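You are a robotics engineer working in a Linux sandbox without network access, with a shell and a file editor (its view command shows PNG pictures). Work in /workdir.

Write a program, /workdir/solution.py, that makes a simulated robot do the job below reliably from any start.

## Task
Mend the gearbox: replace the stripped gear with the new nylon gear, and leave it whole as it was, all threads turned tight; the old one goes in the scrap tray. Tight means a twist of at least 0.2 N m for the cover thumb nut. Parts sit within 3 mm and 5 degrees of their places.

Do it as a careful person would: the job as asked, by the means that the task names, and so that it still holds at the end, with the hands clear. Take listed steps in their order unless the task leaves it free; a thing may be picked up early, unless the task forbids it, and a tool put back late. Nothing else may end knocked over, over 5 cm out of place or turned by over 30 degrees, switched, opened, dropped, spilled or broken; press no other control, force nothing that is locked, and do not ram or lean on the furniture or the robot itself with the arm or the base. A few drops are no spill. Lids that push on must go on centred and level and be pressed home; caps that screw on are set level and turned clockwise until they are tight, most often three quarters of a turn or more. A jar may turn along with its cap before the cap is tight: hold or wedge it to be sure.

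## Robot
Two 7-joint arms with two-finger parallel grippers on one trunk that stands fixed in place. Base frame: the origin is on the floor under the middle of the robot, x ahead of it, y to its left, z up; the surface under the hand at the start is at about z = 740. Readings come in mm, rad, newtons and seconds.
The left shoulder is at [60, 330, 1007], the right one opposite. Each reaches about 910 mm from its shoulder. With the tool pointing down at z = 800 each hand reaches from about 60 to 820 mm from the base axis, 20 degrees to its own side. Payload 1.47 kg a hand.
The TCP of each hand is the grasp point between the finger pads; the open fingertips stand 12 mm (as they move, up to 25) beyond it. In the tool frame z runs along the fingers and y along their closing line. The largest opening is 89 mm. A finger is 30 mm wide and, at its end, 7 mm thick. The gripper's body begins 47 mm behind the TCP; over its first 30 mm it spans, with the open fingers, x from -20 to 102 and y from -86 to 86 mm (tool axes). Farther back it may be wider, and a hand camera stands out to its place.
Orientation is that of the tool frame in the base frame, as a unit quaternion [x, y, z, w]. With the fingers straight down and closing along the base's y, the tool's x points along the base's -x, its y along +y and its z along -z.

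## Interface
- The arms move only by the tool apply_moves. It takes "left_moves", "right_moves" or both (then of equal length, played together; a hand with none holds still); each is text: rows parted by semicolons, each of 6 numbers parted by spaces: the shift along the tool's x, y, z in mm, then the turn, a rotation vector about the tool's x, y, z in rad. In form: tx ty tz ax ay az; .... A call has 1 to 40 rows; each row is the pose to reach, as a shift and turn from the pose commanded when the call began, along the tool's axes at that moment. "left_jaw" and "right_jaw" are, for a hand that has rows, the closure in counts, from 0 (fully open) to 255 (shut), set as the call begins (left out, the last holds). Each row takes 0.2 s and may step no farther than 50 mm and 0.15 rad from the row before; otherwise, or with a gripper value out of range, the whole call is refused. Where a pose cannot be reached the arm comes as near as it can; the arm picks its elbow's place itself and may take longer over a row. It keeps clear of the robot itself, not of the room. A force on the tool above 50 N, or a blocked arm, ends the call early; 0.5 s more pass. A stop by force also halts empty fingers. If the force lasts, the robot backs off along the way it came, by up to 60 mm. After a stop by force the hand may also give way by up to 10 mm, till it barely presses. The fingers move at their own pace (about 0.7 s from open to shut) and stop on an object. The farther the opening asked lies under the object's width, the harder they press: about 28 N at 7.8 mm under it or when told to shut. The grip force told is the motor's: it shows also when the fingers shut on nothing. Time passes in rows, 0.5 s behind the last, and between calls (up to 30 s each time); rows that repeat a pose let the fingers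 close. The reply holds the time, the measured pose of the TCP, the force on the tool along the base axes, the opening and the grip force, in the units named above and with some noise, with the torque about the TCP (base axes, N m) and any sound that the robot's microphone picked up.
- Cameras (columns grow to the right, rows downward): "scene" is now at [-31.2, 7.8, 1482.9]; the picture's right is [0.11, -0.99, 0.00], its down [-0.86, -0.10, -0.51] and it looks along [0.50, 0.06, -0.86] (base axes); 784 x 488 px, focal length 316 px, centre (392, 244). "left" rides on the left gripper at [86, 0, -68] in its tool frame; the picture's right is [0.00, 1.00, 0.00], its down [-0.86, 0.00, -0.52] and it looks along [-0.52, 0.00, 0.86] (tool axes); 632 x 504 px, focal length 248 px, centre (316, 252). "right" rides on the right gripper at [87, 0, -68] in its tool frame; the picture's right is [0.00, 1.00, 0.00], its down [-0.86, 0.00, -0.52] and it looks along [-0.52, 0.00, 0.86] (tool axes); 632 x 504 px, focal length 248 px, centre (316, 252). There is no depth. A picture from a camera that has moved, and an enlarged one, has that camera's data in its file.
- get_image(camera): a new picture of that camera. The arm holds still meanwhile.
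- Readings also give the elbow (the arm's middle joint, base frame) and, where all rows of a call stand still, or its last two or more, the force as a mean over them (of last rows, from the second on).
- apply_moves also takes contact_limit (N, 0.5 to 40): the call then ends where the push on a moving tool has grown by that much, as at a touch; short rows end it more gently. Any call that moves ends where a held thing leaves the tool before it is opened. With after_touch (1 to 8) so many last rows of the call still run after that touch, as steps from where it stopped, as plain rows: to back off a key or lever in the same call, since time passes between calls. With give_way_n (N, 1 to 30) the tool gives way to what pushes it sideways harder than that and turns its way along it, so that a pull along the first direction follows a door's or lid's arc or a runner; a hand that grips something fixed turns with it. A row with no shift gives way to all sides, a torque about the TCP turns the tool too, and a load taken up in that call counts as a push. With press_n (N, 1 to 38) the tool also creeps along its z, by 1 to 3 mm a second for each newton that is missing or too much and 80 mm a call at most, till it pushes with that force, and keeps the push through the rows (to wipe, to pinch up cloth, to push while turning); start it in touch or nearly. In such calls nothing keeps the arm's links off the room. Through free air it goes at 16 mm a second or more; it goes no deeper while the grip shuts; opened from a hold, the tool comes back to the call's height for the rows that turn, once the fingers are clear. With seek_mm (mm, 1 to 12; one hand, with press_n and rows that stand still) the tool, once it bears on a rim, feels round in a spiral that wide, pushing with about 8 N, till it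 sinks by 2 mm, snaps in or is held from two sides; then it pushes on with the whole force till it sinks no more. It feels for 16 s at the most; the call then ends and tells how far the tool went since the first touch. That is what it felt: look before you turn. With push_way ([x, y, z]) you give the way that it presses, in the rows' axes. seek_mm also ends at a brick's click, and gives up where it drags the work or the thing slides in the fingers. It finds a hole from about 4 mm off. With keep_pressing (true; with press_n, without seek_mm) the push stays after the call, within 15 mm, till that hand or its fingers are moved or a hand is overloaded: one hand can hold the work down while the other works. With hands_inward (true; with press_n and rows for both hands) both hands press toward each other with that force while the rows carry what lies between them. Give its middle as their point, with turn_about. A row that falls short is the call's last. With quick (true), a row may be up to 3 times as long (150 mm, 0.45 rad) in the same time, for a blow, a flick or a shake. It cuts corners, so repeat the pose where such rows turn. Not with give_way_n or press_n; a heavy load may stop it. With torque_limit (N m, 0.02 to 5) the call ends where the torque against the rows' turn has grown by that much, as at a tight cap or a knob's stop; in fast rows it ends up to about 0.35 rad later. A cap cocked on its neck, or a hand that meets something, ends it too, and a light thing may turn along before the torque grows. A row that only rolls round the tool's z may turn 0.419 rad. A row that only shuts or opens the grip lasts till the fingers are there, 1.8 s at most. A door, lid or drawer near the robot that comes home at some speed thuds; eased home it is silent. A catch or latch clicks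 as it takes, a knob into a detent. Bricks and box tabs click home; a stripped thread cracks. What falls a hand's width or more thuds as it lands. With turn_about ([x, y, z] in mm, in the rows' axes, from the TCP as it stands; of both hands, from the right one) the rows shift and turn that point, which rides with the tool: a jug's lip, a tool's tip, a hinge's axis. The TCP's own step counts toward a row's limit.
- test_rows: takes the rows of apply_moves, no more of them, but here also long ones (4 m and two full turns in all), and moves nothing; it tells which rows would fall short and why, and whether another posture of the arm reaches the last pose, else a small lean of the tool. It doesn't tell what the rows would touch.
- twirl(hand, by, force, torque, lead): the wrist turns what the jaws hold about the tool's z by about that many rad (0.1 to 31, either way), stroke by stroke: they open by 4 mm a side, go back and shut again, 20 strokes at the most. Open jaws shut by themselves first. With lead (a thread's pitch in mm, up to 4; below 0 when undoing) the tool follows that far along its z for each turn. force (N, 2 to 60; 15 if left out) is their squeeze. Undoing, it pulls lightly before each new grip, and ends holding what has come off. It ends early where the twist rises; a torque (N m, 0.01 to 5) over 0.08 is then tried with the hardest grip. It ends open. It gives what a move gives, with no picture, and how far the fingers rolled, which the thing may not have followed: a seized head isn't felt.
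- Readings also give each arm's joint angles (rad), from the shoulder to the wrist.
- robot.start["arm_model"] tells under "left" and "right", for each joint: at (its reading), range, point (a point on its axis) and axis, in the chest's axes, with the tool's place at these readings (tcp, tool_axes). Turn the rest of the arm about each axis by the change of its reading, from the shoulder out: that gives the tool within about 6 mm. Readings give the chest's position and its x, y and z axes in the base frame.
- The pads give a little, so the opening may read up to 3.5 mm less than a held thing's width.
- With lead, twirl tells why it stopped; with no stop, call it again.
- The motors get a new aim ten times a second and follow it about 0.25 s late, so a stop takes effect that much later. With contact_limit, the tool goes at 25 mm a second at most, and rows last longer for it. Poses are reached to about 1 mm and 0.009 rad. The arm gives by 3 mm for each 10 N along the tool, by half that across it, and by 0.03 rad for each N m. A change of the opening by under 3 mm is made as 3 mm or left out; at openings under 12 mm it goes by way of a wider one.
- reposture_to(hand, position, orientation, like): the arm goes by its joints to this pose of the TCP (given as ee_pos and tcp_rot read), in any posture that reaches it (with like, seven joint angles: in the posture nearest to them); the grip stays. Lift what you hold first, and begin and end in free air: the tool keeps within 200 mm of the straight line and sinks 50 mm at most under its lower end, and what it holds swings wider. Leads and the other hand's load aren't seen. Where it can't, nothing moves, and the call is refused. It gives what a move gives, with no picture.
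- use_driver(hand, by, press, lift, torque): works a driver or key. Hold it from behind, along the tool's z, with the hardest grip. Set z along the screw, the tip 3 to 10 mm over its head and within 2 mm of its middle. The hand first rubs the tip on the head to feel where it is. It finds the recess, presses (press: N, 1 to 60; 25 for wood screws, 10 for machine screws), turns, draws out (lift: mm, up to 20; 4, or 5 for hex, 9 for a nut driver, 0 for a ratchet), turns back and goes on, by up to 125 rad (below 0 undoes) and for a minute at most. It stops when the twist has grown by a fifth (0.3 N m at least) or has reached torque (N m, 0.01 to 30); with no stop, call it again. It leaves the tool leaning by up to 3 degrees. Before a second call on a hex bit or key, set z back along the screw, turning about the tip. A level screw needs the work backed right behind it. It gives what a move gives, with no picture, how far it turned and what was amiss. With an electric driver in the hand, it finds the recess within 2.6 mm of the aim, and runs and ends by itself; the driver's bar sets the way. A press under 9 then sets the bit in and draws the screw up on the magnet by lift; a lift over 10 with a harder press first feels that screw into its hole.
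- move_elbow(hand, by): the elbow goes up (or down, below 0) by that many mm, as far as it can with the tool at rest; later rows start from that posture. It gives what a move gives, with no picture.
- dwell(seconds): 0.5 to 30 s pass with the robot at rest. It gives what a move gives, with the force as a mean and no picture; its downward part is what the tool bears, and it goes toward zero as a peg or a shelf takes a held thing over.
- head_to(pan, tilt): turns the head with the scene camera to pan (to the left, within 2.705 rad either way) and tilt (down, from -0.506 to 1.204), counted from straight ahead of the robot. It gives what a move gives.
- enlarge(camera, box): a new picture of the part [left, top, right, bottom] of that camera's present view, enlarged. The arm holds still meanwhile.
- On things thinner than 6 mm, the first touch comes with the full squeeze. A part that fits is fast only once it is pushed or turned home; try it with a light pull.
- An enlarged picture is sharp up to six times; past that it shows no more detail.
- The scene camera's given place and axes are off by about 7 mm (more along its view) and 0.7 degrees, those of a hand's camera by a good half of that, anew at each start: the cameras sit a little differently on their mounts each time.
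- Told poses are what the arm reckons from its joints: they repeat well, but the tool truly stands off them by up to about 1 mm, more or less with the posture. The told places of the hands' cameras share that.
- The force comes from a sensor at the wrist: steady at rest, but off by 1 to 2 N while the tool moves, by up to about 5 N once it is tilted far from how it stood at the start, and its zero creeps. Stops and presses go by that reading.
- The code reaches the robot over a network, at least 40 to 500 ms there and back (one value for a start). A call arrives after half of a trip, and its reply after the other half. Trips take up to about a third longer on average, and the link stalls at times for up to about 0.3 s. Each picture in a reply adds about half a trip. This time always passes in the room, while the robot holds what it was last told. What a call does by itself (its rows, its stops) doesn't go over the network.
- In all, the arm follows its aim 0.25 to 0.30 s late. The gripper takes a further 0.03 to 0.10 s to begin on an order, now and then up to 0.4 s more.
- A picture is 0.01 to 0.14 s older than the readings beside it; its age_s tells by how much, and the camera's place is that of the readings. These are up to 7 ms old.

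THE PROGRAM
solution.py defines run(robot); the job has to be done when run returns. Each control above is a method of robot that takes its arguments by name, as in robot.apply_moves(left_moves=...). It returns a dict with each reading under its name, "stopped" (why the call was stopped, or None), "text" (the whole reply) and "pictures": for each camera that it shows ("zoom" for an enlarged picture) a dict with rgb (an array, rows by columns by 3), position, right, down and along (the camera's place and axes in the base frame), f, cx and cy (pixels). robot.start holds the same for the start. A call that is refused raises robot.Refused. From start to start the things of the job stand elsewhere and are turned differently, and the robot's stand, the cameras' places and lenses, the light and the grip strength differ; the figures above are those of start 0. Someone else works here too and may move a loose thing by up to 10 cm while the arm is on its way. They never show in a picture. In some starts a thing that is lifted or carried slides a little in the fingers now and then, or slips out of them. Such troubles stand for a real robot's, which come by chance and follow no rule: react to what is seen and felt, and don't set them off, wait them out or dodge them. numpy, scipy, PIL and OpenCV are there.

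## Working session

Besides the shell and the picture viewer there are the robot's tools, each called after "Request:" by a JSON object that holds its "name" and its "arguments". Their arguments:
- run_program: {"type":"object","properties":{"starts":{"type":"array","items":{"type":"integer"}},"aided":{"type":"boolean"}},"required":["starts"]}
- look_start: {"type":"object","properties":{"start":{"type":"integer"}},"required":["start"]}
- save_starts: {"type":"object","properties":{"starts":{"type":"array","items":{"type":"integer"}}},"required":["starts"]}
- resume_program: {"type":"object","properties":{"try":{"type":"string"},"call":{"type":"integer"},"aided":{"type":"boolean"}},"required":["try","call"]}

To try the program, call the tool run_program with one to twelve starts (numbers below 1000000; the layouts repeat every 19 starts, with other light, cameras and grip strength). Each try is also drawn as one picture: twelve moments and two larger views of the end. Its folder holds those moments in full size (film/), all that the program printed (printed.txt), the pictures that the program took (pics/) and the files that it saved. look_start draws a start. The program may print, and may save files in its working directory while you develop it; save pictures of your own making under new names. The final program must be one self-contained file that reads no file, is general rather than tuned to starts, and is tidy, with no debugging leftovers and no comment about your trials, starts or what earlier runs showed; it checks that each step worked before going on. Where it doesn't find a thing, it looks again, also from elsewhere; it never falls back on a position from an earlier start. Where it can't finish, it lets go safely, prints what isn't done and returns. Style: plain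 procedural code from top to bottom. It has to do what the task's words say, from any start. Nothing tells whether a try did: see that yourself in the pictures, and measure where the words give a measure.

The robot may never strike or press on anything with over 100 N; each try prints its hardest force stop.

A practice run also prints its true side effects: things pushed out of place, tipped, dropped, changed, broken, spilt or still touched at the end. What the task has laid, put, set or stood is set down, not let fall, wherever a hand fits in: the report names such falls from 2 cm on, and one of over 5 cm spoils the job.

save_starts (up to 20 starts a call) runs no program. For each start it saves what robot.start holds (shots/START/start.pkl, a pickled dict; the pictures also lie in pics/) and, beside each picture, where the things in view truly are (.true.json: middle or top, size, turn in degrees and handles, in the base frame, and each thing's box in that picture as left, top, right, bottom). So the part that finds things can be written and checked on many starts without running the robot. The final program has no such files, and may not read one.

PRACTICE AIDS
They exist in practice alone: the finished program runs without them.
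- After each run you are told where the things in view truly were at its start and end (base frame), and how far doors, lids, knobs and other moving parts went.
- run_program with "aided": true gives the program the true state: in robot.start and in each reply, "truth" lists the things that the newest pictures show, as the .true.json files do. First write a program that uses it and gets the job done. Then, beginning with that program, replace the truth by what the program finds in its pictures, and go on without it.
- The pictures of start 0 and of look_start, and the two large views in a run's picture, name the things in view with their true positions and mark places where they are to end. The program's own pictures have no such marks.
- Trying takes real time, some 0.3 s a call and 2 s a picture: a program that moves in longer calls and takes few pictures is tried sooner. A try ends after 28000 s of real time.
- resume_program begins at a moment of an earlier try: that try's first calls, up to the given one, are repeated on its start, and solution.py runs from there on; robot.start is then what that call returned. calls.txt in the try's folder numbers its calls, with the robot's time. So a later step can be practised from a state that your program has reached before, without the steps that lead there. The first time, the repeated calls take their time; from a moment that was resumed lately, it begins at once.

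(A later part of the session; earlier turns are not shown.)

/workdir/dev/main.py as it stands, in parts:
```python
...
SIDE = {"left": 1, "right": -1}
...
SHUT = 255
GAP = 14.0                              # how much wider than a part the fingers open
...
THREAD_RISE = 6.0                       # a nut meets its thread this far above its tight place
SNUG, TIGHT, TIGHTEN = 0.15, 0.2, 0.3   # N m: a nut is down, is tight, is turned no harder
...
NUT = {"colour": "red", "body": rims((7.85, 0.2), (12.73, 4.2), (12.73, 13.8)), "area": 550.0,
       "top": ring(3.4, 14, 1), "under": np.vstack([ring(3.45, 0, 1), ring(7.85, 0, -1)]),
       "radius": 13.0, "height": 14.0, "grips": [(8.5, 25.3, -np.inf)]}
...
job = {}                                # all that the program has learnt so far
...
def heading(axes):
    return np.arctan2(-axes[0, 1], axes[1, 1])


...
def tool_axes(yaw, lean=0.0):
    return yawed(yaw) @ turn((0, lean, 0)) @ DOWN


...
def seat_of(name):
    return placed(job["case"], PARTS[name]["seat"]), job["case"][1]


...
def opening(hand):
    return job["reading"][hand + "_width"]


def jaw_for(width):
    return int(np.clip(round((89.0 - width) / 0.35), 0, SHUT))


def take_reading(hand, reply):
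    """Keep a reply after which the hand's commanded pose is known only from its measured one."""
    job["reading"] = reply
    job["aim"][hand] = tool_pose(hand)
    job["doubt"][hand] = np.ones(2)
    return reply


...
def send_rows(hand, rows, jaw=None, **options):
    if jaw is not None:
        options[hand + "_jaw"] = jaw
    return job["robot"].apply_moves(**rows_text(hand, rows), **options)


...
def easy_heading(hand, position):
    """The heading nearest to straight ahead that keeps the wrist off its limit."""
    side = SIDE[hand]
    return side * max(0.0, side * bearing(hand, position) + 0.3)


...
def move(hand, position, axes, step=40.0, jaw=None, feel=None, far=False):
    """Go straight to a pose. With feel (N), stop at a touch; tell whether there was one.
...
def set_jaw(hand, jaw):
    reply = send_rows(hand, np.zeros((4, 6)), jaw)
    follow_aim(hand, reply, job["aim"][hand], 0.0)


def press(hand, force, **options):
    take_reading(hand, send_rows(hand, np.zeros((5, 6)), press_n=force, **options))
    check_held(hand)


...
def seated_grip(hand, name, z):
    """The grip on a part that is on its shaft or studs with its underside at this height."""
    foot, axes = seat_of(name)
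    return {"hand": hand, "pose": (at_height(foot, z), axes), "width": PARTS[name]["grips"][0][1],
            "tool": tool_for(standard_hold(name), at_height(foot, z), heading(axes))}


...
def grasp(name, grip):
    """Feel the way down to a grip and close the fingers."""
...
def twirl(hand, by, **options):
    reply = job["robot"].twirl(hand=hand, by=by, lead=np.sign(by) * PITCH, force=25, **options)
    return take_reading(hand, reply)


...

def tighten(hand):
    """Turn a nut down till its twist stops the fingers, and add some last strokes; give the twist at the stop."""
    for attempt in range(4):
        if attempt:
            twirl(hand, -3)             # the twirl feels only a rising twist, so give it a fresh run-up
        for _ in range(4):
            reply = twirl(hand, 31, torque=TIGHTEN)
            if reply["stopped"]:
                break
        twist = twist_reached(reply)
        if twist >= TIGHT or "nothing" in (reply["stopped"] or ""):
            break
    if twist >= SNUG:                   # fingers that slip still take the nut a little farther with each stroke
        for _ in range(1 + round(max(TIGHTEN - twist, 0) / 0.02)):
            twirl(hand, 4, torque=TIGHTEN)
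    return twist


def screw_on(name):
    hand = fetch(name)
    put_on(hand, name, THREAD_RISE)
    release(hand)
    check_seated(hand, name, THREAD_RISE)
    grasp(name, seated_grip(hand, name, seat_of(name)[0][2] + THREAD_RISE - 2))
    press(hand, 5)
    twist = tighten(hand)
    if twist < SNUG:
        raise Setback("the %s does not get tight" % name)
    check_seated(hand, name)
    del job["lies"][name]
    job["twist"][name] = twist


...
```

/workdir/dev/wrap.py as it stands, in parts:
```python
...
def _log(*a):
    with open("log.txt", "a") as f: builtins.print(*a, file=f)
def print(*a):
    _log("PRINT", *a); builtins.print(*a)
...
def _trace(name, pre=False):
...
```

Request:
{"name": "run_program", "arguments": {"starts": [200,201,202,203,204,205,206,207,208,209,210,211], "aided": false}}

```text
start 200: the program ran to its end; ended at 1437 s after 374 calls; force stops 0; side effects: none; picture: runs/033_start200/film.png
truly, at the start (base frame, mm): new nylon gear middle [411.0, -84.0, 763.0], turned -162.0 degrees; gear cover middle [515.0, 90.0, 806.0], turned -90.0 degrees; cover thumb nut middle [515.0, 148.0, 807.0], turned -90.0 degrees; cover thumb nut middle [515.0, 32.0, 807.0], turned -90.0 degrees; mend scrap top [555.0, 310.0, 753.0], turned -90.0 degrees; motor gear case middle [541.0, 90.0, 781.0], turned -90.0 degrees; repair kit board middle [515.0, 90.0, 744.0], turned -90.0 degrees; scrap tray middle [555.0, 310.0, 763.0], turned -90.0 degrees
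truly, at the end (base frame, mm): gear cover middle [515.0, 91.0, 806.0], turned -90.0 degrees; cover thumb nut middle [514.0, 149.0, 807.0], turned 76.0 degrees; cover thumb nut middle [514.0, 33.0, 807.0], turned -115.0 degrees; stripped gear middle [556.0, 310.0, 767.0], turned -75.0 degrees; mend scrap top [555.0, 310.0, 753.0], turned -90.0 degrees; scrap tray middle [555.0, 310.0, 763.0], turned -90.0 degrees; motor gear case middle [540.0, 91.0, 781.0], turned -90.0 degrees
Trying again: the left nut slipped out of the fingers
The gearbox is mended.

start 201: the program ran to its end; ended at 1413 s after 319 calls; force stops 0; side effects: none; picture: runs/033_start201/film.png
truly, at the start (base frame, mm): new nylon gear middle [283.0, -210.0, 761.0], turned 102.0 degrees; gear cover middle [415.0, -60.0, 806.0], turned -90.0 degrees; cover thumb nut middle [415.0, -2.0, 807.0], turned -90.0 degrees; cover thumb nut middle [415.0, -118.0, 807.0], turned -90.0 degrees; mend scrap top [455.0, 160.0, 753.0], turned -90.0 degrees; scrap tray middle [455.0, 160.0, 763.0], turned -90.0 degrees; motor gear case middle [441.0, -60.0, 781.0], turned -90.0 degrees; repair kit board middle [415.0, -60.0, 744.0], turned -90.0 degrees; gearbox leaflet middle [688.0, -136.0, 873.0], turned -99.0 degrees
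truly, at the end (base frame, mm): new nylon gear middle [414.0, -58.0, 791.0], turned 116.0 degrees; gear cover middle [415.0, -57.0, 806.0], turned -91.0 degrees; cover thumb nut middle [415.0, 1.0, 807.0], turned 48.0 degrees; cover thumb nut middle [413.0, -115.0, 807.0], turned 55.0 degrees; stripped gear middle [454.0, 161.0, 767.0], turned -90.0 degrees; mend scrap top [455.0, 160.0, 753.0], turned -90.0 degrees; scrap tray middle [455.0, 160.0, 763.0], turned -90.0 degrees; gearbox leaflet middle [688.0, -136.0, 873.0], turned -99.0 degrees; motor gear case middle [440.0, -58.0, 781.0], turned -91.0 degrees; repair kit board middle [415.0, -60.0, 744.0], turned -90.0 degrees
Trying again: the fingers did not close on the new gear
The gearbox is mended.

start 202: the program ran to its end; ended at 1512 s after 336 calls; force stops 0; side effects: none; picture: runs/033_start202/film.png
truly, at the start (base frame, mm): new nylon gear middle [496.0, -182.0, 763.0], turned 99.0 degrees; gear cover middle [415.0, -60.0, 806.0], turned -90.0 degrees; cover thumb nut middle [415.0, -2.0, 807.0], turned -90.0 degrees; cover thumb nut middle [415.0, -118.0, 807.0], turned -90.0 degrees; mend scrap top [455.0, 160.0, 753.0], turned -90.0 degrees; scrap tray middle [455.0, 160.0, 763.0], turned -90.0 degrees; motor gear case middle [441.0, -60.0, 781.0], turned -90.0 degrees; repair kit board middle [415.0, -60.0, 744.0], turned -90.0 degrees; gearbox leaflet middle [768.0, 48.0, 873.0], turned -101.0 degrees
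truly, at the end (base frame, mm): gear cover middle [414.0, -58.0, 806.0], turned -91.0 degrees; cover thumb nut middle [414.0, 0.0, 807.0], turned 61.0 degrees; cover thumb nut middle [413.0, -116.0, 807.0], turned 61.0 degrees; stripped gear middle [454.0, 161.0, 767.0], turned -90.0 degrees; mend scrap top [455.0, 160.0, 753.0], turned -90.0 degrees; scrap tray middle [455.0, 160.0, 763.0], turned -90.0 degrees; motor gear case middle [439.0, -58.0, 781.0], turned -91.0 degrees; repair kit board middle [415.0, -60.0, 744.0], turned -90.0 degrees
The gearbox is mended.

start 203: the program ran to its end; ended at 2173 s after 332 calls; force stops 0; side effects: none; picture: runs/033_start203/film.png
truly, at the start (base frame, mm): new nylon gear middle [379.0, -175.0, 763.0], turned 142.0 degrees; gear cover middle [465.0, -10.0, 806.0], turned -90.0 degrees; cover thumb nut middle [465.0, 48.0, 807.0], turned -90.0 degrees; cover thumb nut middle [465.0, -68.0, 807.0], turned -90.0 degrees; mend scrap top [505.0, 210.0, 753.0], turned -90.0 degrees; motor gear case middle [491.0, -10.0, 781.0], turned -90.0 degrees; repair kit board middle [465.0, -10.0, 744.0], turned -90.0 degrees; scrap tray middle [505.0, 210.0, 763.0], turned -90.0 degrees; gearbox leaflet middle [737.0, -91.0, 873.0], turned -91.0 degrees
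truly, at the end (base frame, mm): gear cover middle [461.0, -7.0, 806.0], turned -92.0 degrees; cover thumb nut middle [463.0, 51.0, 807.0], turned 51.0 degrees; cover thumb nut middle [458.0, -64.0, 807.0], turned -114.0 degrees; stripped gear middle [505.0, 210.0, 767.0], turned -88.0 degrees; mend scrap top [505.0, 210.0, 753.0], turned -90.0 degrees; scrap tray middle [505.0, 210.0, 763.0], turned -90.0 degrees; motor gear case middle [486.0, -8.0, 781.0], turned -92.0 degrees; repair kit board middle [465.0, -10.0, 744.0], turned -90.0 degrees; gearbox leaflet middle [737.0, -91.0, 873.0], turned -91.0 degrees
The gearbox is mended.

start 204: the program ran to its end; ended at 1853 s after 295 calls; force stops 0; side effects: none; picture: runs/033_start204/film.png
truly, at the start (base frame, mm): new nylon gear middle [506.0, -270.0, 763.0], turned -7.0 degrees; gear cover middle [465.0, -110.0, 806.0], turned -90.0 degrees; cover thumb nut middle [465.0, -52.0, 807.0], turned -90.0 degrees; cover thumb nut middle [465.0, -168.0, 807.0], turned -90.0 degrees; mend scrap top [505.0, 110.0, 753.0], turned -90.0 degrees; motor gear case middle [491.0, -110.0, 781.0], turned -90.0 degrees; scrap tray middle [505.0, 110.0, 763.0], turned -90.0 degrees; repair kit board middle [465.0, -110.0, 744.0], turned -90.0 degrees
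truly, at the end (base frame, mm): gear cover middle [464.0, -110.0, 806.0], turned -91.0 degrees; cover thumb nut middle [465.0, -52.0, 807.0], turned -117.0 degrees; cover thumb nut middle [462.0, -168.0, 807.0], turned 60.0 degrees; stripped gear middle [504.0, 110.0, 767.0], turned -89.0 degrees; mend scrap top [505.0, 110.0, 753.0], turned -90.0 degrees; scrap tray middle [505.0, 110.0, 763.0], turned -90.0 degrees; motor gear case middle [490.0, -111.0, 781.0], turned -91.0 degrees; repair kit board middle [465.0, -110.0, 744.0], turned -90.0 degrees
The gearbox is mended.

start 205: the program ran to its end; ended at 1918 s after 374 calls; force stops 0; side effects: none; picture: runs/033_start205/film.png
truly, at the start (base frame, mm): new nylon gear middle [505.0, -177.0, 763.0], turned 16.0 degrees; gear cover middle [515.0, -10.0, 806.0], turned -90.0 degrees; cover thumb nut middle [515.0, 48.0, 807.0], turned -90.0 degrees; cover thumb nut middle [515.0, -68.0, 807.0], turned -90.0 degrees; mend scrap top [555.0, 210.0, 753.0], turned -90.0 degrees; motor gear case middle [541.0, -10.0, 781.0], turned -90.0 degrees; repair kit board middle [515.0, -10.0, 744.0], turned -90.0 degrees; scrap tray middle [555.0, 210.0, 763.0], turned -90.0 degrees
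truly, at the end (base frame, mm): gear cover middle [514.0, -10.0, 806.0], turned -91.0 degrees; cover thumb nut middle [515.0, 47.0, 807.0], turned 64.0 degrees; cover thumb nut middle [513.0, -69.0, 807.0], turned -128.0 degrees; stripped gear middle [580.0, 219.0, 767.0], turned -132.0 degrees; mend scrap top [557.0, 214.0, 753.0], turned -90.0 degrees; scrap tray middle [557.0, 214.0, 763.0], turned -90.0 degrees; motor gear case middle [540.0, -11.0, 781.0], turned -91.0 degrees; repair kit board middle [515.0, -10.0, 744.0], turned -90.0 degrees
Trying again: the stripped gear slipped out of the fingers
Trying again: the fingers met something beside the stripped gear
Trying again: the fingers met something beside the stripped gear
The gearbox is mended.

start 206: the program ran to its end; ended at 1266 s after 325 calls; force stops 0; side effects: none; picture: runs/033_start206/film.png
truly, at the start (base frame, mm): new nylon gear middle [420.0, -69.0, 763.0], turned 29.0 degrees; gear cover middle [515.0, -10.0, 806.0], turned -90.0 degrees; cover thumb nut middle [515.0, 48.0, 807.0], turned -90.0 degrees; cover thumb nut middle [515.0, -68.0, 807.0], turned -90.0 degrees; mend scrap top [555.0, 210.0, 753.0], turned -90.0 degrees; motor gear case middle [541.0, -10.0, 781.0], turned -90.0 degrees; repair kit board middle [515.0, -10.0, 744.0], turned -90.0 degrees; scrap tray middle [555.0, 210.0, 763.0], turned -90.0 degrees; gearbox leaflet middle [792.0, -68.0, 873.0], turned -88.0 degrees
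truly, at the end (base frame, mm): gear cover middle [515.0, -10.0, 806.0], turned -91.0 degrees; cover thumb nut middle [515.0, 49.0, 807.0], turned 66.0 degrees; cover thumb nut middle [513.0, -67.0, 807.0], turned -119.0 degrees; stripped gear middle [555.0, 210.0, 767.0], turned -83.0 degrees; mend scrap top [555.0, 210.0, 753.0], turned -90.0 degrees; scrap tray middle [555.0, 210.0, 763.0], turned -90.0 degrees; motor gear case middle [540.0, -10.0, 781.0], turned -91.0 degrees
Trying again: the stripped gear slipped out of the fingers
The gearbox is mended.

start 207: the program ran to its end; ended at 1251 s after 347 calls; force stops 0; side effects: none; picture: runs/033_start207/film.png
truly, at the start (base frame, mm): new nylon gear middle [454.0, -219.0, 763.0], turned 123.0 degrees; gear cover middle [415.0, -60.0, 806.0], turned -90.0 degrees; cover thumb nut middle [415.0, -2.0, 807.0], turned -90.0 degrees; cover thumb nut middle [415.0, -118.0, 807.0], turned -90.0 degrees; mend scrap top [455.0, 160.0, 753.0], turned -90.0 degrees; scrap tray middle [455.0, 160.0, 763.0], turned -90.0 degrees; motor gear case middle [441.0, -60.0, 781.0], turned -90.0 degrees; repair kit board middle [415.0, -60.0, 744.0], turned -90.0 degrees; gearbox leaflet middle [681.0, -79.0, 873.0], turned -87.0 degrees
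truly, at the end (base frame, mm): gear cover middle [415.0, -58.0, 806.0], turned -90.0 degrees; cover thumb nut middle [415.0, -1.0, 807.0], turned 65.0 degrees; cover thumb nut middle [414.0, -117.0, 807.0], turned 62.0 degrees; stripped gear middle [455.0, 160.0, 767.0], turned -90.0 degrees; mend scrap top [455.0, 160.0, 753.0], turned -90.0 degrees; scrap tray middle [455.0, 160.0, 763.0], turned -90.0 degrees; motor gear case middle [440.0, -59.0, 781.0], turned -90.0 degrees; repair kit board middle [415.0, -60.0, 744.0], turned -90.0 degrees; gearbox leaflet middle [681.0, -79.0, 873.0], turned -87.0 degrees
Trying again: the fingers did not close on the cover
The gearbox is mended.

start 208: the program ran to its end; ended at 1193 s after 291 calls; force stops 0; side effects: none; picture: runs/033_start208/film.png
truly, at the start (base frame, mm): new nylon gear middle [459.0, -319.0, 763.0], turned 104.0 degrees; gear cover middle [465.0, -110.0, 806.0], turned -90.0 degrees; cover thumb nut middle [465.0, -52.0, 807.0], turned -90.0 degrees; cover thumb nut middle [465.0, -168.0, 807.0], turned -90.0 degrees; mend scrap top [505.0, 110.0, 753.0], turned -90.0 degrees; scrap tray middle [505.0, 110.0, 763.0], turned -90.0 degrees; motor gear case middle [491.0, -110.0, 781.0], turned -90.0 degrees; repair kit board middle [465.0, -110.0, 744.0], turned -90.0 degrees
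truly, at the end (base frame, mm): gear cover middle [463.0, -110.0, 806.0], turned -90.0 degrees; cover thumb nut middle [463.0, -52.0, 807.0], turned -115.0 degrees; cover thumb nut middle [462.0, -168.0, 807.0], turned 63.0 degrees; stripped gear middle [505.0, 110.0, 767.0], turned -90.0 degrees; mend scrap top [505.0, 110.0, 753.0], turned -90.0 degrees; scrap tray middle [505.0, 110.0, 763.0], turned -90.0 degrees; motor gear case middle [488.0, -110.0, 781.0], turned -90.0 degrees; repair kit board middle [465.0, -110.0, 744.0], turned -90.0 degrees
The gearbox is mended.

start 209: the program ran to its end; ended at 1219 s after 295 calls; force stops 0; side effects: none; picture: runs/033_start209/film.png
truly, at the start (base frame, mm): new nylon gear middle [316.0, -9.0, 763.0], turned -52.0 degrees; gear cover middle [415.0, -60.0, 806.0], turned -90.0 degrees; cover thumb nut middle [415.0, -2.0, 807.0], turned -90.0 degrees; cover thumb nut middle [415.0, -118.0, 807.0], turned -90.0 degrees; mend scrap top [455.0, 160.0, 753.0], turned -90.0 degrees; motor gear case middle [441.0, -60.0, 781.0], turned -90.0 degrees; repair kit board middle [415.0, -60.0, 744.0], turned -90.0 degrees; scrap tray middle [455.0, 160.0, 763.0], turned -90.0 degrees; gearbox leaflet middle [746.0, -67.0, 873.0], turned -74.0 degrees
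truly, at the end (base frame, mm): new nylon gear middle [414.0, -60.0, 791.0], turned -52.0 degrees; gear cover middle [414.0, -60.0, 806.0], turned -90.0 degrees; cover thumb nut middle [414.0, -2.0, 807.0], turned 61.0 degrees; cover thumb nut middle [414.0, -118.0, 807.0], turned 110.0 degrees; stripped gear middle [455.0, 160.0, 767.0], turned -90.0 degrees; mend scrap top [455.0, 160.0, 753.0], turned -90.0 degrees; scrap tray middle [455.0, 160.0, 763.0], turned -90.0 degrees; motor gear case middle [440.0, -60.0, 781.0], turned -90.0 degrees; repair kit board middle [415.0, -60.0, 744.0], turned -90.0 degrees
Trying again: the right nut slipped out of the fingers
The gearbox is mended.

start 210: the program ran to its end; ended at 1257 s after 331 calls; force stops 0; side effects: none; picture: runs/033_start210/film.png
truly, at the start (base frame, mm): new nylon gear middle [466.0, -251.0, 763.0], turned -109.0 degrees; gear cover middle [465.0, -60.0, 806.0], turned -90.0 degrees; cover thumb nut middle [465.0, -2.0, 807.0], turned -90.0 degrees; cover thumb nut middle [465.0, -118.0, 807.0], turned -90.0 degrees; mend scrap top [505.0, 160.0, 753.0], turned -90.0 degrees; scrap tray middle [505.0, 160.0, 763.0], turned -90.0 degrees; motor gear case middle [491.0, -60.0, 781.0], turned -90.0 degrees; repair kit board middle [465.0, -60.0, 744.0], turned -90.0 degrees
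truly, at the end (base frame, mm): gear cover middle [465.0, -58.0, 806.0], turned -91.0 degrees; cover thumb nut middle [465.0, -1.0, 807.0], turned 65.0 degrees; cover thumb nut middle [463.0, -117.0, 807.0], turned 59.0 degrees; stripped gear middle [505.0, 160.0, 767.0], turned -90.0 degrees; mend scrap top [505.0, 160.0, 753.0], turned -90.0 degrees; scrap tray middle [505.0, 160.0, 763.0], turned -90.0 degrees; motor gear case middle [490.0, -59.0, 781.0], turned -91.0 degrees; repair kit board middle [465.0, -60.0, 744.0], turned -90.0 degrees
Trying again: the new gear slipped out of the fingers
The gearbox is mended.

start 211: the program ran to its end; ended at 1300 s after 368 calls; force stops 0; side effects: none; picture: runs/033_start211/film.png
truly, at the start (base frame, mm): new nylon gear middle [483.0, -126.0, 763.0], turned -68.0 degrees; gear cover middle [465.0, 90.0, 806.0], turned -90.0 degrees; cover thumb nut middle [465.0, 148.0, 807.0], turned -90.0 degrees; cover thumb nut middle [465.0, 32.0, 807.0], turned -90.0 degrees; mend scrap top [505.0, 310.0, 753.0], turned -90.0 degrees; scrap tray middle [505.0, 310.0, 763.0], turned -90.0 degrees; motor gear case middle [491.0, 90.0, 781.0], turned -90.0 degrees; repair kit board middle [465.0, 90.0, 744.0], turned -90.0 degrees; gearbox leaflet middle [773.0, 113.0, 873.0], turned -77.0 degrees
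truly, at the end (base frame, mm): gear cover middle [465.0, 90.0, 806.0], turned -90.0 degrees; cover thumb nut middle [465.0, 148.0, 807.0], turned 68.0 degrees; cover thumb nut middle [465.0, 32.0, 807.0], turned -119.0 degrees; stripped gear middle [505.0, 310.0, 767.0], turned -75.0 degrees; mend scrap top [505.0, 310.0, 753.0], turned -90.0 degrees; scrap tray middle [505.0, 310.0, 763.0], turned -90.0 degrees; motor gear case middle [491.0, 90.0, 781.0], turned -90.0 degrees; repair kit board middle [465.0, 90.0, 744.0], turned -90.0 degrees
The gearbox is mended.
```

```bash
cd /workdir; for s in 200 201 202 203 204 205 206 207 208 209 210 211; do echo -n "$s: "; awk '{d=$2-p; p=$2; if ($4=="twirl") printf "%d:%d ", $1, d}' runs/033_start$s/calls.txt; echo; done
```

```text
200: 81:74 82:62 83:44 111:68 112:74 113:31 310:65 311:62 312:50 313:21 363:62 364:62 365:71 366:33 367:30 
201: 73:69 74:75 75:31 94:67 95:74 96:31 266:62 267:61 268:60 269:63 270:19 271:15 272:29 309:62 310:61 311:65 312:31 
202: 72:70 73:62 74:45 93:67 94:76 95:31 281:62 282:62 283:74 284:22 285:22 286:30 324:63 325:63 326:65 327:74 328:28 329:30 330:32 
203: 74:74 75:74 76:31 100:67 101:74 102:32 252:65 253:61 254:50 255:21 256:22 302:61 303:61 304:64 305:74 306:18 307:60 308:73 309:60 310:68 311:18 312:59 313:64 314:66 315:66 316:18 317:67 318:66 319:48 320:23 321:2 322:2 323:2 324:2 
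204: 65:74 66:74 67:44 83:75 84:72 85:30 224:65 225:61 226:65 227:70 228:18 229:60 230:50 231:22 232:21 233:29 234:20 274:64 275:61 276:67 277:67 278:18 279:70 280:74 281:20 282:20 283:29 284:21 285:20 
205: 75:75 76:74 77:31 99:68 100:76 101:31 310:66 311:62 312:67 313:62 314:19 315:61 316:67 317:79 318:67 319:21 320:26 363:62 364:62 365:48 366:22 367:22 368:21 
206: 73:73 74:74 75:30 97:67 98:73 99:31 264:65 265:60 266:38 267:29 268:21 269:20 314:61 315:61 316:47 317:15 318:20 
207: 71:67 72:75 73:31 92:67 93:75 94:31 297:62 298:62 299:48 300:21 337:62 338:62 339:37 340:30 
208: 70:73 71:73 72:44 88:74 89:73 90:31 237:65 238:61 239:65 240:11 280:65 281:61 282:38 283:28 
209: 70:67 71:73 72:31 92:66 93:74 94:31 238:65 239:62 240:38 241:26 242:29 285:61 286:60 287:70 288:31 289:21 
210: 73:67 74:73 75:30 94:66 95:76 96:30 271:65 272:61 273:64 274:21 275:29 321:61 322:61 323:46 324:29 
211: 93:73 94:73 95:30 123:65 124:73 125:30 304:65 305:61 306:60 307:28 308:21 357:60 358:61 359:45 360:27 
```

View /workdir/runs/033_start209/film.png

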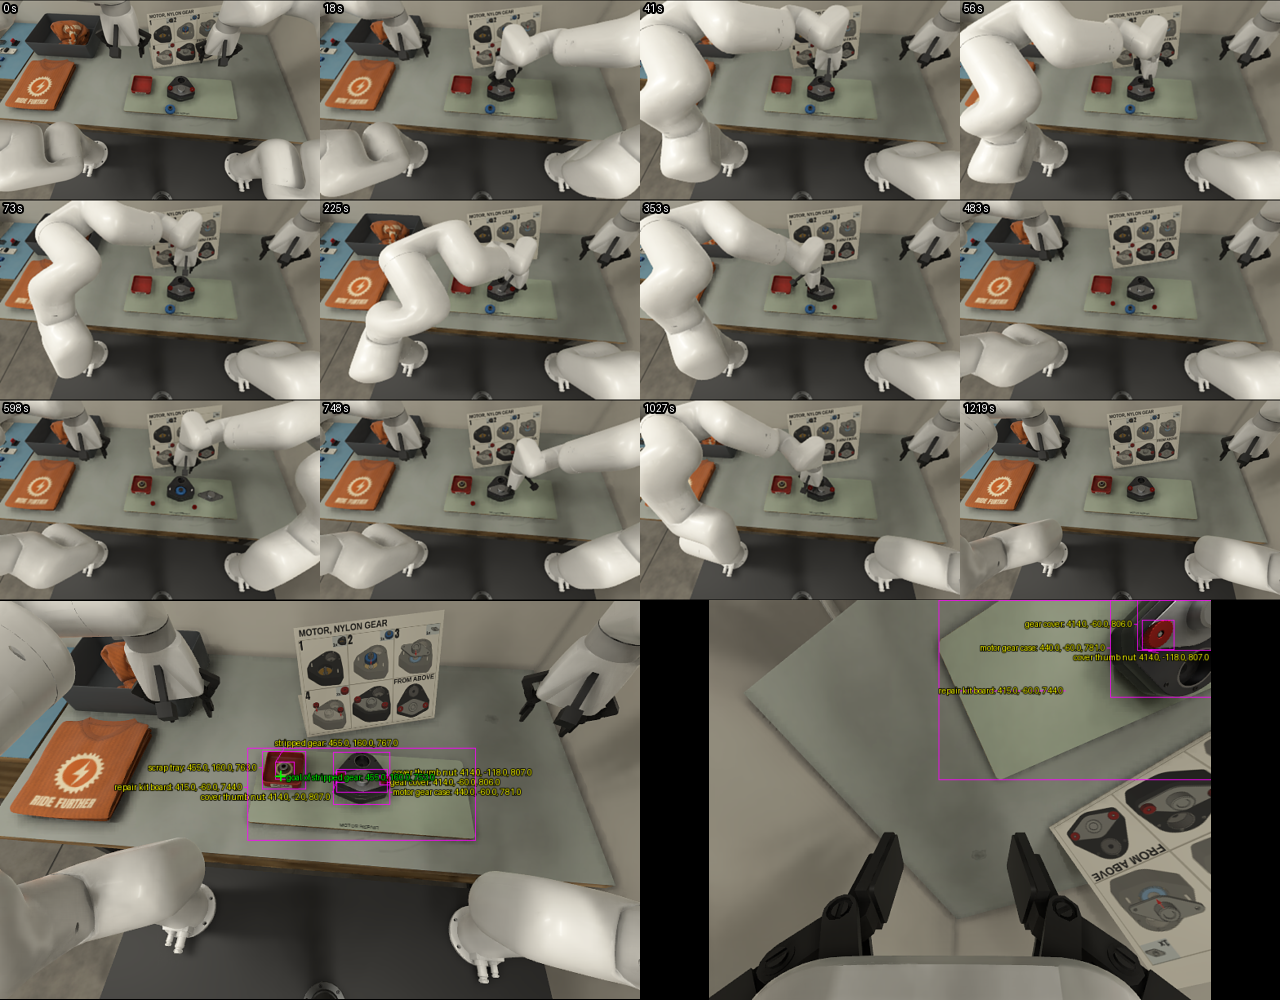

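```bash
cd /workdir; cat > solution.py <<'EOF'
import numpy as np
def run(robot):
    H = "right"
    def go(rows, jaw=None, **k):
        if jaw is not None: k[H + "_jaw"] = jaw
        return robot.apply_moves(**{H + "_moves": "; ".join(" ".join(str(v) for v in row) for row in rows)}, **k)
    def yaw():
        r = robot.get_image(camera=H)
        return [(t["centre"], t["yaw"], t["tilt"]) for t in r["truth"] if "nut" in t["name"] and t["centre"][2] > 790]
    def show(tag, r):
        print(tag, r[H + "_ee_pos"], "w", r[H + "_width"], "g", r[H + "_grasp_force"], "j7", r[H + "_joint angles"][6], (r["stopped"] or "")[:70], yaw())
    print(robot.start["stopped"])
    still = [[0]*6]*4
    r = go(still, 145); show("open", r)
    back = -r[H + "_joint angles"][6]
    n = int(abs(back) / 0.3) + 1
    go([[0,0,0,0,0,-back*i/n] for i in range(1, n + 1)])
    show("shut", go(still + still, 255))
    show("first 0.2", go([[0,0,0,0,0,0.02*i] for i in range(1, 41)], torque_limit=0.2))
    for limit in (0.1, 0.15, 0.2, 0.25):
        show("undo", go([[0,0,0,0,0,-0.05*i] for i in range(1, 17)]))
        go(still)
        show("limit %.2f" % limit, go([[0,0,0,0,0,0.025*i] for i in range(1, 41)], torque_limit=limit))
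    show("open", go(still, 145))
EOF
```

```text
(no output)
```

Request:
{"name": "resume_program", "arguments": {"try": "033_start209", "call": 242, "aided": true}}

```text
start 209: the program ran to its end; ended at 950 s after 29 calls; force stops 0; side effects: none; picture: runs/034_start209/film.png
truly, at the start (base frame, mm): new nylon gear middle [316.0, -9.0, 763.0], turned -52.0 degrees; gear cover middle [415.0, -60.0, 806.0], turned -90.0 degrees; cover thumb nut middle [415.0, -2.0, 807.0], turned -90.0 degrees; cover thumb nut middle [415.0, -118.0, 807.0], turned -90.0 degrees; mend scrap top [455.0, 160.0, 753.0], turned -90.0 degrees; motor gear case middle [441.0, -60.0, 781.0], turned -90.0 degrees; repair kit board middle [415.0, -60.0, 744.0], turned -90.0 degrees; scrap tray middle [455.0, 160.0, 763.0], turned -90.0 degrees; gearbox leaflet middle [746.0, -67.0, 873.0], turned -74.0 degrees
truly, at the end (base frame, mm): new nylon gear middle [415.0, -60.0, 791.0], turned -52.0 degrees; gear cover middle [416.0, -60.0, 806.0], turned -90.0 degrees; cover thumb nut middle [343.0, 86.0, 756.0], turned 89.0 degrees; cover thumb nut middle [415.0, -118.0, 807.0], turned 130.0 degrees; stripped gear middle [455.0, 160.0, 767.0], turned -90.0 degrees; mend scrap top [455.0, 160.0, 753.0], turned -90.0 degrees; motor gear case middle [441.0, -60.0, 781.0], turned -90.0 degrees; repair kit board middle [415.0, -60.0, 744.0], turned -90.0 degrees; scrap tray middle [455.0, 160.0, 763.0], turned -90.0 degrees; gearbox leaflet middle [746.0, -67.0, 873.0], turned -74.0 degrees
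the twist at the wrist rose to the torque asked for
open [414.1, -118.3, 824.4] w 38.4 g 0.1 j7 -0.227  [([415.0, -118.0, 807.0], 110.0, 0)]
shut [414.1, -118.3, 824.4] w 25.5 g 28.2 j7 -0.456  [([415.0, -118.0, 807.0], 110.0, 0)]
first 0.2 [414.1, -118.2, 824.4] w 25.5 g 27.9 j7 -0.435 stopped in row 3 (right hand): the torque grew by the amount asked; th [([415.0, -118.0, 807.0], 110.0, 0)]
undo [414.0, -118.6, 824.3] w 25.5 g 27.4 j7 -1.241  [([415.0, -118.0, 807.0], 111.0, 0)]
limit 0.10 [414.0, -118.5, 824.3] w 25.5 g 28.2 j7 -1.241 stopped in row 2 (right hand): the torque grew by the amount asked; th [([415.0, -118.0, 807.0], 111.0, 0)]
undo [414.4, -118.8, 824.2] w 25.5 g 27.3 j7 -2.04  [([415.0, -118.0, 807.0], 113.0, 0)]
limit 0.15 [414.2, -118.6, 824.2] w 25.3 g 27.1 j7 -1.99 stopped in row 3 (right hand): the torque grew by the amount asked; th [([415.0, -118.0, 807.0], 113.0, 0)]
undo [414.5, -118.5, 824.2] w 25.5 g 27.8 j7 -2.791  [([415.0, -118.0, 807.0], 137.0, 0)]
limit 0.20 [414.3, -118.5, 824.2] w 25.5 g 28.2 j7 -2.559 stopped in row 10 (right hand): the torque grew by the amount asked; t [([415.0, -118.0, 807.0], 125.0, 0)]
undo [414.3, -118.0, 824.8] w 25.5 g 28.2 j7 -3.06  [([415.0, -118.0, 807.0], 171.0, 0)]
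limit 0.25 [414.5, -118.2, 824.7] w 25.5 g 27.9 j7 -2.342 stopped in row 31 (right hand): the torque grew by the amount asked; t [([415.0, -118.0, 807.0], 130.0, 0)]
open [414.5, -118.2, 824.7] w 38.0 g 0.1 j7 -2.344  [([415.0, -118.0, 807.0], 130.0, 0)]
```

```bash
cd /workdir; cat > solution.py <<'EOF'
import numpy as np
def run(robot):
    H = "left"
    def yaw():
        r = robot.get_image(camera=H)
        return [(t["centre"], t["yaw"], t["tilt"]) for t in r["truth"] if ("nut" in t["name"] or "case" in t["name"]) and t["centre"][2] > 770]
    def show(tag, r):
        print(tag, r[H + "_ee_pos"], r[H + "_ft_force"], "w", r[H + "_width"], "g", r[H + "_grasp_force"], "j", r[H + "_joint angles"], (r["stopped"] or "")[:170], yaw())
    show("start", robot.start)
    for i in range(3):
        show("twirl", robot.twirl(hand=H, by=4, torque=0.3, force=25, lead=1))
EOF
```

```text
(no output)
```

Request:
{"name": "resume_program", "arguments": {"try": "033_start203", "call": 319, "aided": true}}

```text
start 203: the program ran to its end; ended at 2174 s after 7 calls; force stops 0; side effects: gearbox does not stay where it was left; picture: runs/035_start203/film.png
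truly, at the start (base frame, mm): new nylon gear middle [379.0, -175.0, 763.0], turned 142.0 degrees; gear cover middle [465.0, -10.0, 806.0], turned -90.0 degrees; cover thumb nut middle [465.0, 48.0, 807.0], turned -90.0 degrees; cover thumb nut middle [465.0, -68.0, 807.0], turned -90.0 degrees; mend scrap top [505.0, 210.0, 753.0], turned -90.0 degrees; motor gear case middle [491.0, -10.0, 781.0], turned -90.0 degrees; repair kit board middle [465.0, -10.0, 744.0], turned -90.0 degrees; scrap tray middle [505.0, 210.0, 763.0], turned -90.0 degrees; gearbox leaflet middle [737.0, -91.0, 873.0], turned -91.0 degrees
truly, at the end (base frame, mm): gear cover middle [461.0, -6.0, 806.0], turned -93.0 degrees; cover thumb nut middle [464.0, 53.0, 807.0], turned 50.0 degrees; cover thumb nut middle [458.0, -63.0, 807.0], turned -115.0 degrees; stripped gear middle [505.0, 210.0, 767.0], turned -88.0 degrees; mend scrap top [505.0, 210.0, 753.0], turned -90.0 degrees; motor gear case middle [487.0, -7.0, 781.0], turned -93.0 degrees; repair kit board middle [465.0, -10.0, 744.0], turned -90.0 degrees; scrap tray middle [505.0, 210.0, 763.0], turned -90.0 degrees; gearbox leaflet middle [737.0, -91.0, 873.0], turned -91.0 degrees
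start [462.4, 51.4, 835.9] [0.1, -0.6, 0.0] w 38.5 g 0.0 j [0.077, 0.272, 0.552, 2.157, -0.248, 0.744, -0.703] it turns too hard, or the strokes slip, at about 0.22 N m [([463.0, 51.0, 807.0], 51.0, 0), ([458.0, -65.0, 807.0], -114.0, 0), ([487.0, -8.0, 781.0], -92.0, 0)]
twirl [462.4, 50.9, 838.6] [0.5, -0.4, 0.2] w 0.0 g 16.9 j [-0.595, 1.529, 1.751, 2.039, -1.482, 1.717, -2.018] the grip shut on nothing [([464.0, 53.0, 807.0], 50.0, 0), ([458.0, -63.0, 807.0], -115.0, 0), ([487.0, -7.0, 781.0], -93.0, 0)]
twirl [462.4, 50.9, 838.6] [0.2, -0.6, -0.1] w 0.0 g 16.7 j [-0.595, 1.529, 1.751, 2.039, -1.482, 1.717, -2.018] the jaws are shut, and hold nothing [([464.0, 53.0, 807.0], 50.0, 0), ([458.0, -63.0, 807.0], -115.0, 0), ([487.0, -7.0, 781.0], -93.0, 0)]
twirl [462.4, 50.9, 838.6] [0.2, -0.6, 0.2] w 0.0 g 17.3 j [-0.595, 1.529, 1.751, 2.039, -1.482, 1.717, -2.018] the jaws are shut, and hold nothing [([464.0, 53.0, 807.0], 50.0, 0), ([458.0, -63.0, 807.0], -115.0, 0), ([487.0, -7.0, 781.0], -93.0, 0)]
```

View /workdir/runs/033_start205/film.png

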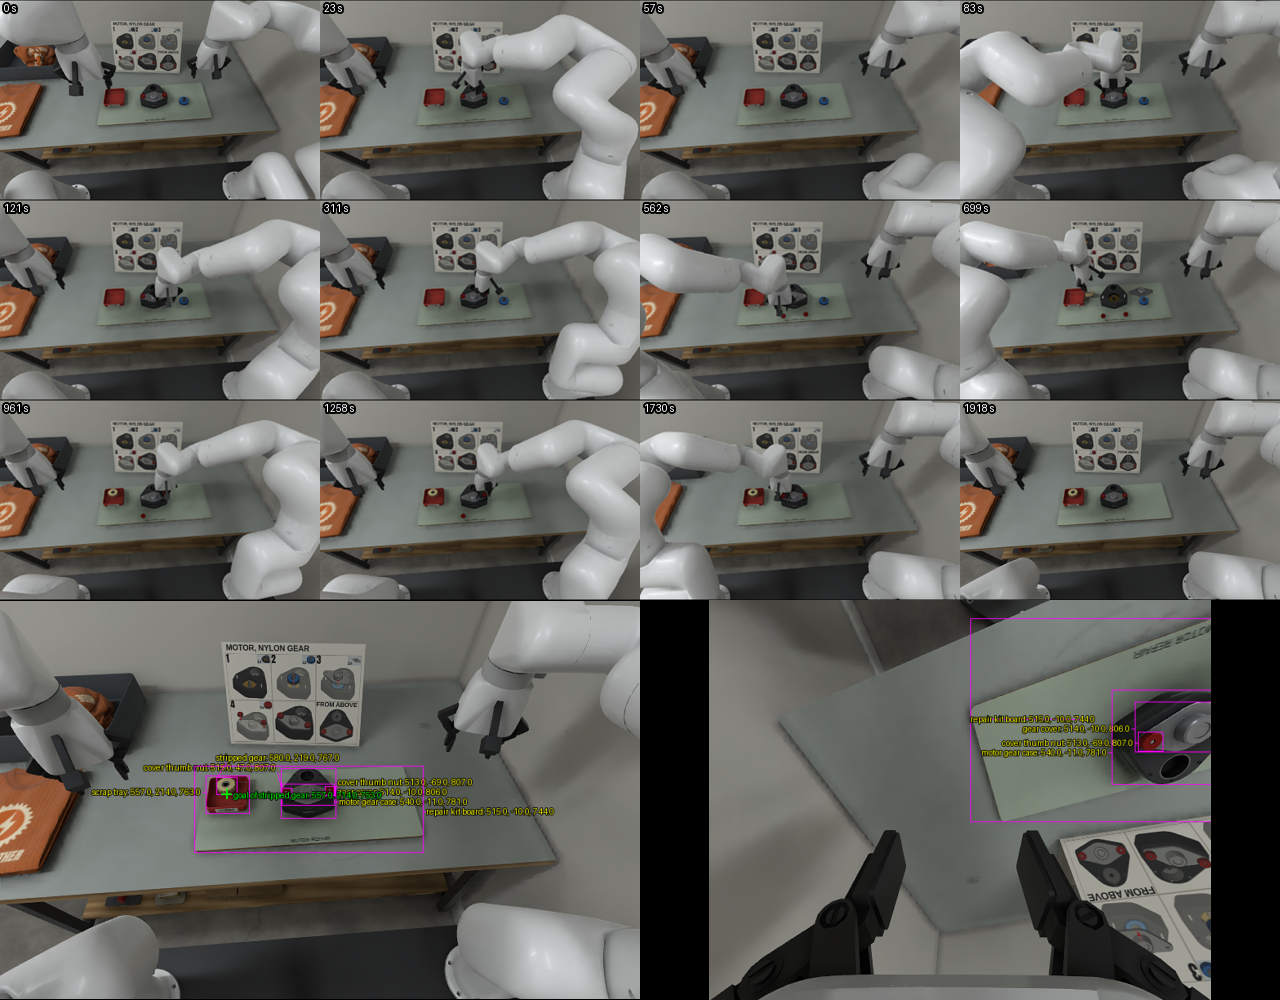

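```bash
cd /workdir; ls runs/033_start205/pics | grep png | tr '\n' ' '; sed -n 125,215p runs/033_start205/calls.txt | awk '{printf "%s:%s:%s ", $1, $2, substr($4,1,5)}'
```

```text
000_left.png 000_right.png 000_scene.png 012_zoom.png 017_zoom.png 025_zoom.png 029_zoom.png 034_zoom.png 039_zoom.png 040_right.png 054_zoom.png 060_zoom.png 064_zoom.png 069_zoom.png 074_zoom.png 075_left.png 079_scene.png 086_zoom.png 090_zoom.png 116_zoom.png 120_zoom.png 150_zoom.png 154_zoom.png 174_zoom.png 183_zoom.png 186_zoom.png 192_zoom.png 201_zoom.png 204_zoom.png 210_zoom.png 218_zoom.png 221_zoom.png 227_zoom.png 239_left.png 247_left.png 253_zoom.png 257_zoom.png 262_zoom.png 273_zoom.png 282_zoom.png 286_zoom.png 290_zoom.png 294_zoom.png 304_zoom.png 314_zoom.png 317_zoom.png 321_zoom.png 325_zoom.png 334_zoom.png 344_zoom.png 373_zoom.png 380_zoom.png 383_zoom.png 386_zoom.png 396_zoom.png 405_zoom.png 421_zoom.png 125:585.9:enlar 126:588.0:apply 127:590.2:apply 128:592.5:apply 129:594.8:apply 130:599.0:apply 131:601.3:apply 132:602.9:apply 133:604.8:apply 134:609.3:apply 135:611.3:apply 136:613.2:apply 137:615.3:apply 138:617.3:apply 139:620.5:apply 140:622.9:apply 141:625.3:apply 142:626.9:dwell 143:627.4:enlar 144:629.5:apply 145:632.1:apply 146:634.3:apply 147:637.6:apply 148:639.2:apply 149:641.3:apply 150:644.2:apply 151:645.8:dwell 152:646.4:enlar 153:649.5:apply 154:651.0:dwell 155:651.6:enlar 156:656.9:apply 157:660.0:apply 158:661.5:apply 159:663.0:dwell 160:663.6:enlar 161:670.3:apply 162:673.4:apply 163:674.0:test_ 164:675.5:apply 165:679.7:apply 166:682.4:apply 167:685.4:apply 168:687.0:dwell 169:687.6:enlar 170:690.8:apply 171:692.3:dwell 172:692.9:enlar 173:698.6:apply 174:701.7:apply 175:703.5:apply 176:705.0:dwell 177:705.5:enlar 178:712.5:apply 179:715.4:apply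 180:716.8:apply 181:721.1:apply 182:722.8:apply 183:725.5:apply 184:727.1:dwell 185:727.6:enlar 186:730.9:apply 187:732.5:dwell 188:733.0:enlar 189:739.6:apply 190:742.6:apply 191:744.3:apply 192:745.9:dwell 193:746.5:enlar 194:753.2:apply 195:753.8:test_ 196:755.9:apply 197:760.6:apply 198:762.7:apply 199:765.9:apply 200:768.0:apply 201:771.1:apply 202:773.9:apply 203:776.8:apply 204:778.5:apply 205:779.0:get_i 206:780.6:apply 207:782.3:apply 208:786.7:apply 209:788.9:apply 210:790.6:apply 211:792.1:apply 212:792.6:get_i 213:795.7:apply 214:798.6:apply 215:801.6:apply 
```

```bash
cd /workdir; python3 - <<'EOF'
p='dev/main.py'
s=open(p).read()
old=s[s.index('def tighten(hand):'):s.index('def screw_on(name):')]
new='''def open_round_nut(hand, place, yaw):
    move(hand, place, tool_axes(yaw), 2.0, jaw_for(NUT["grips"][0][1] + GAP), feel=5)


def twirl_down(hand, by, place):
    """Twirl a nut down, then bring the fingers back to their place: slipping works them off the nut."""
    reply = twirl(hand, by, torque=TIGHTEN)
    open_round_nut(hand, place, heading(job["aim"][hand][1]))
    return reply


def twist_borne(hand, place):
    """Try a nut with ever smaller twists; give the first that it withstands, or 0."""
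    rows = np.outer(np.arange(1, 31), (0, 0, 0, 0, 0, 0.03))
    for limit in ((TIGHTEN + TIGHT) / 2, TIGHT, SNUG):
        open_round_nut(hand, place, easy_heading(hand, place) + 1.5 * SIDE[hand])
        set_jaw(hand, SHUT)
        reply = take_reading(hand, send_rows(hand, rows, torque_limit=limit))
        set_jaw(hand, jaw_for(opening(hand) + GAP))
        if "torque grew" in (reply["stopped"] or ""):
            return limit
    return 0.0


def tighten(hand, place):
    """Turn a nut down and tight, gripping it at this place; give the twist that it was felt to bear."""
    for _ in range(4):
        reply = twirl_down(hand, 31, place)
        if reply["stopped"]:
            break
    twist = twist_reached(reply) or twist_borne(hand, place)    # a twirl can miss the rise of the twist
    if twist >= SNUG:                   # fingers that slip still take the nut a little farther with each stroke
        for _ in range(1 + round(max(TIGHTEN - twist, 0) / 0.02)):
            twirl_down(hand, 4, place)
    return twist


'''
s=s.replace(old,new)
s=s.replace('''    grasp(name, seated_grip(hand, name, seat_of(name)[0][2] + THREAD_RISE - 2))
    press(hand, 5)
    twist = tighten(hand)
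''','''    seat_z = seat_of(name)[0][2]
    grasp(name, seated_grip(hand, name, seat_z + THREAD_RISE - 2))
    press(hand, 5)
    twist = tighten(hand, seated_grip(hand, name, seat_z - 1.5)["tool"][0])
''')
open(p,'w').write(s)
EOF
awk 'length>120' dev/main.py
cat > dev/nostop.py <<'EOF'

_tr = twist_reached
def twist_reached(reply):
    t = _tr(reply)
    _log("    TWIST told", t)
    return t if job["twist"] else 0.0
_trace("twist_borne"); _trace("tighten")
EOF
cat dev/main.py dev/wrap.py dev/nostop.py > solution.py; python3 -c "import solution"
```

```text
(no output)
```

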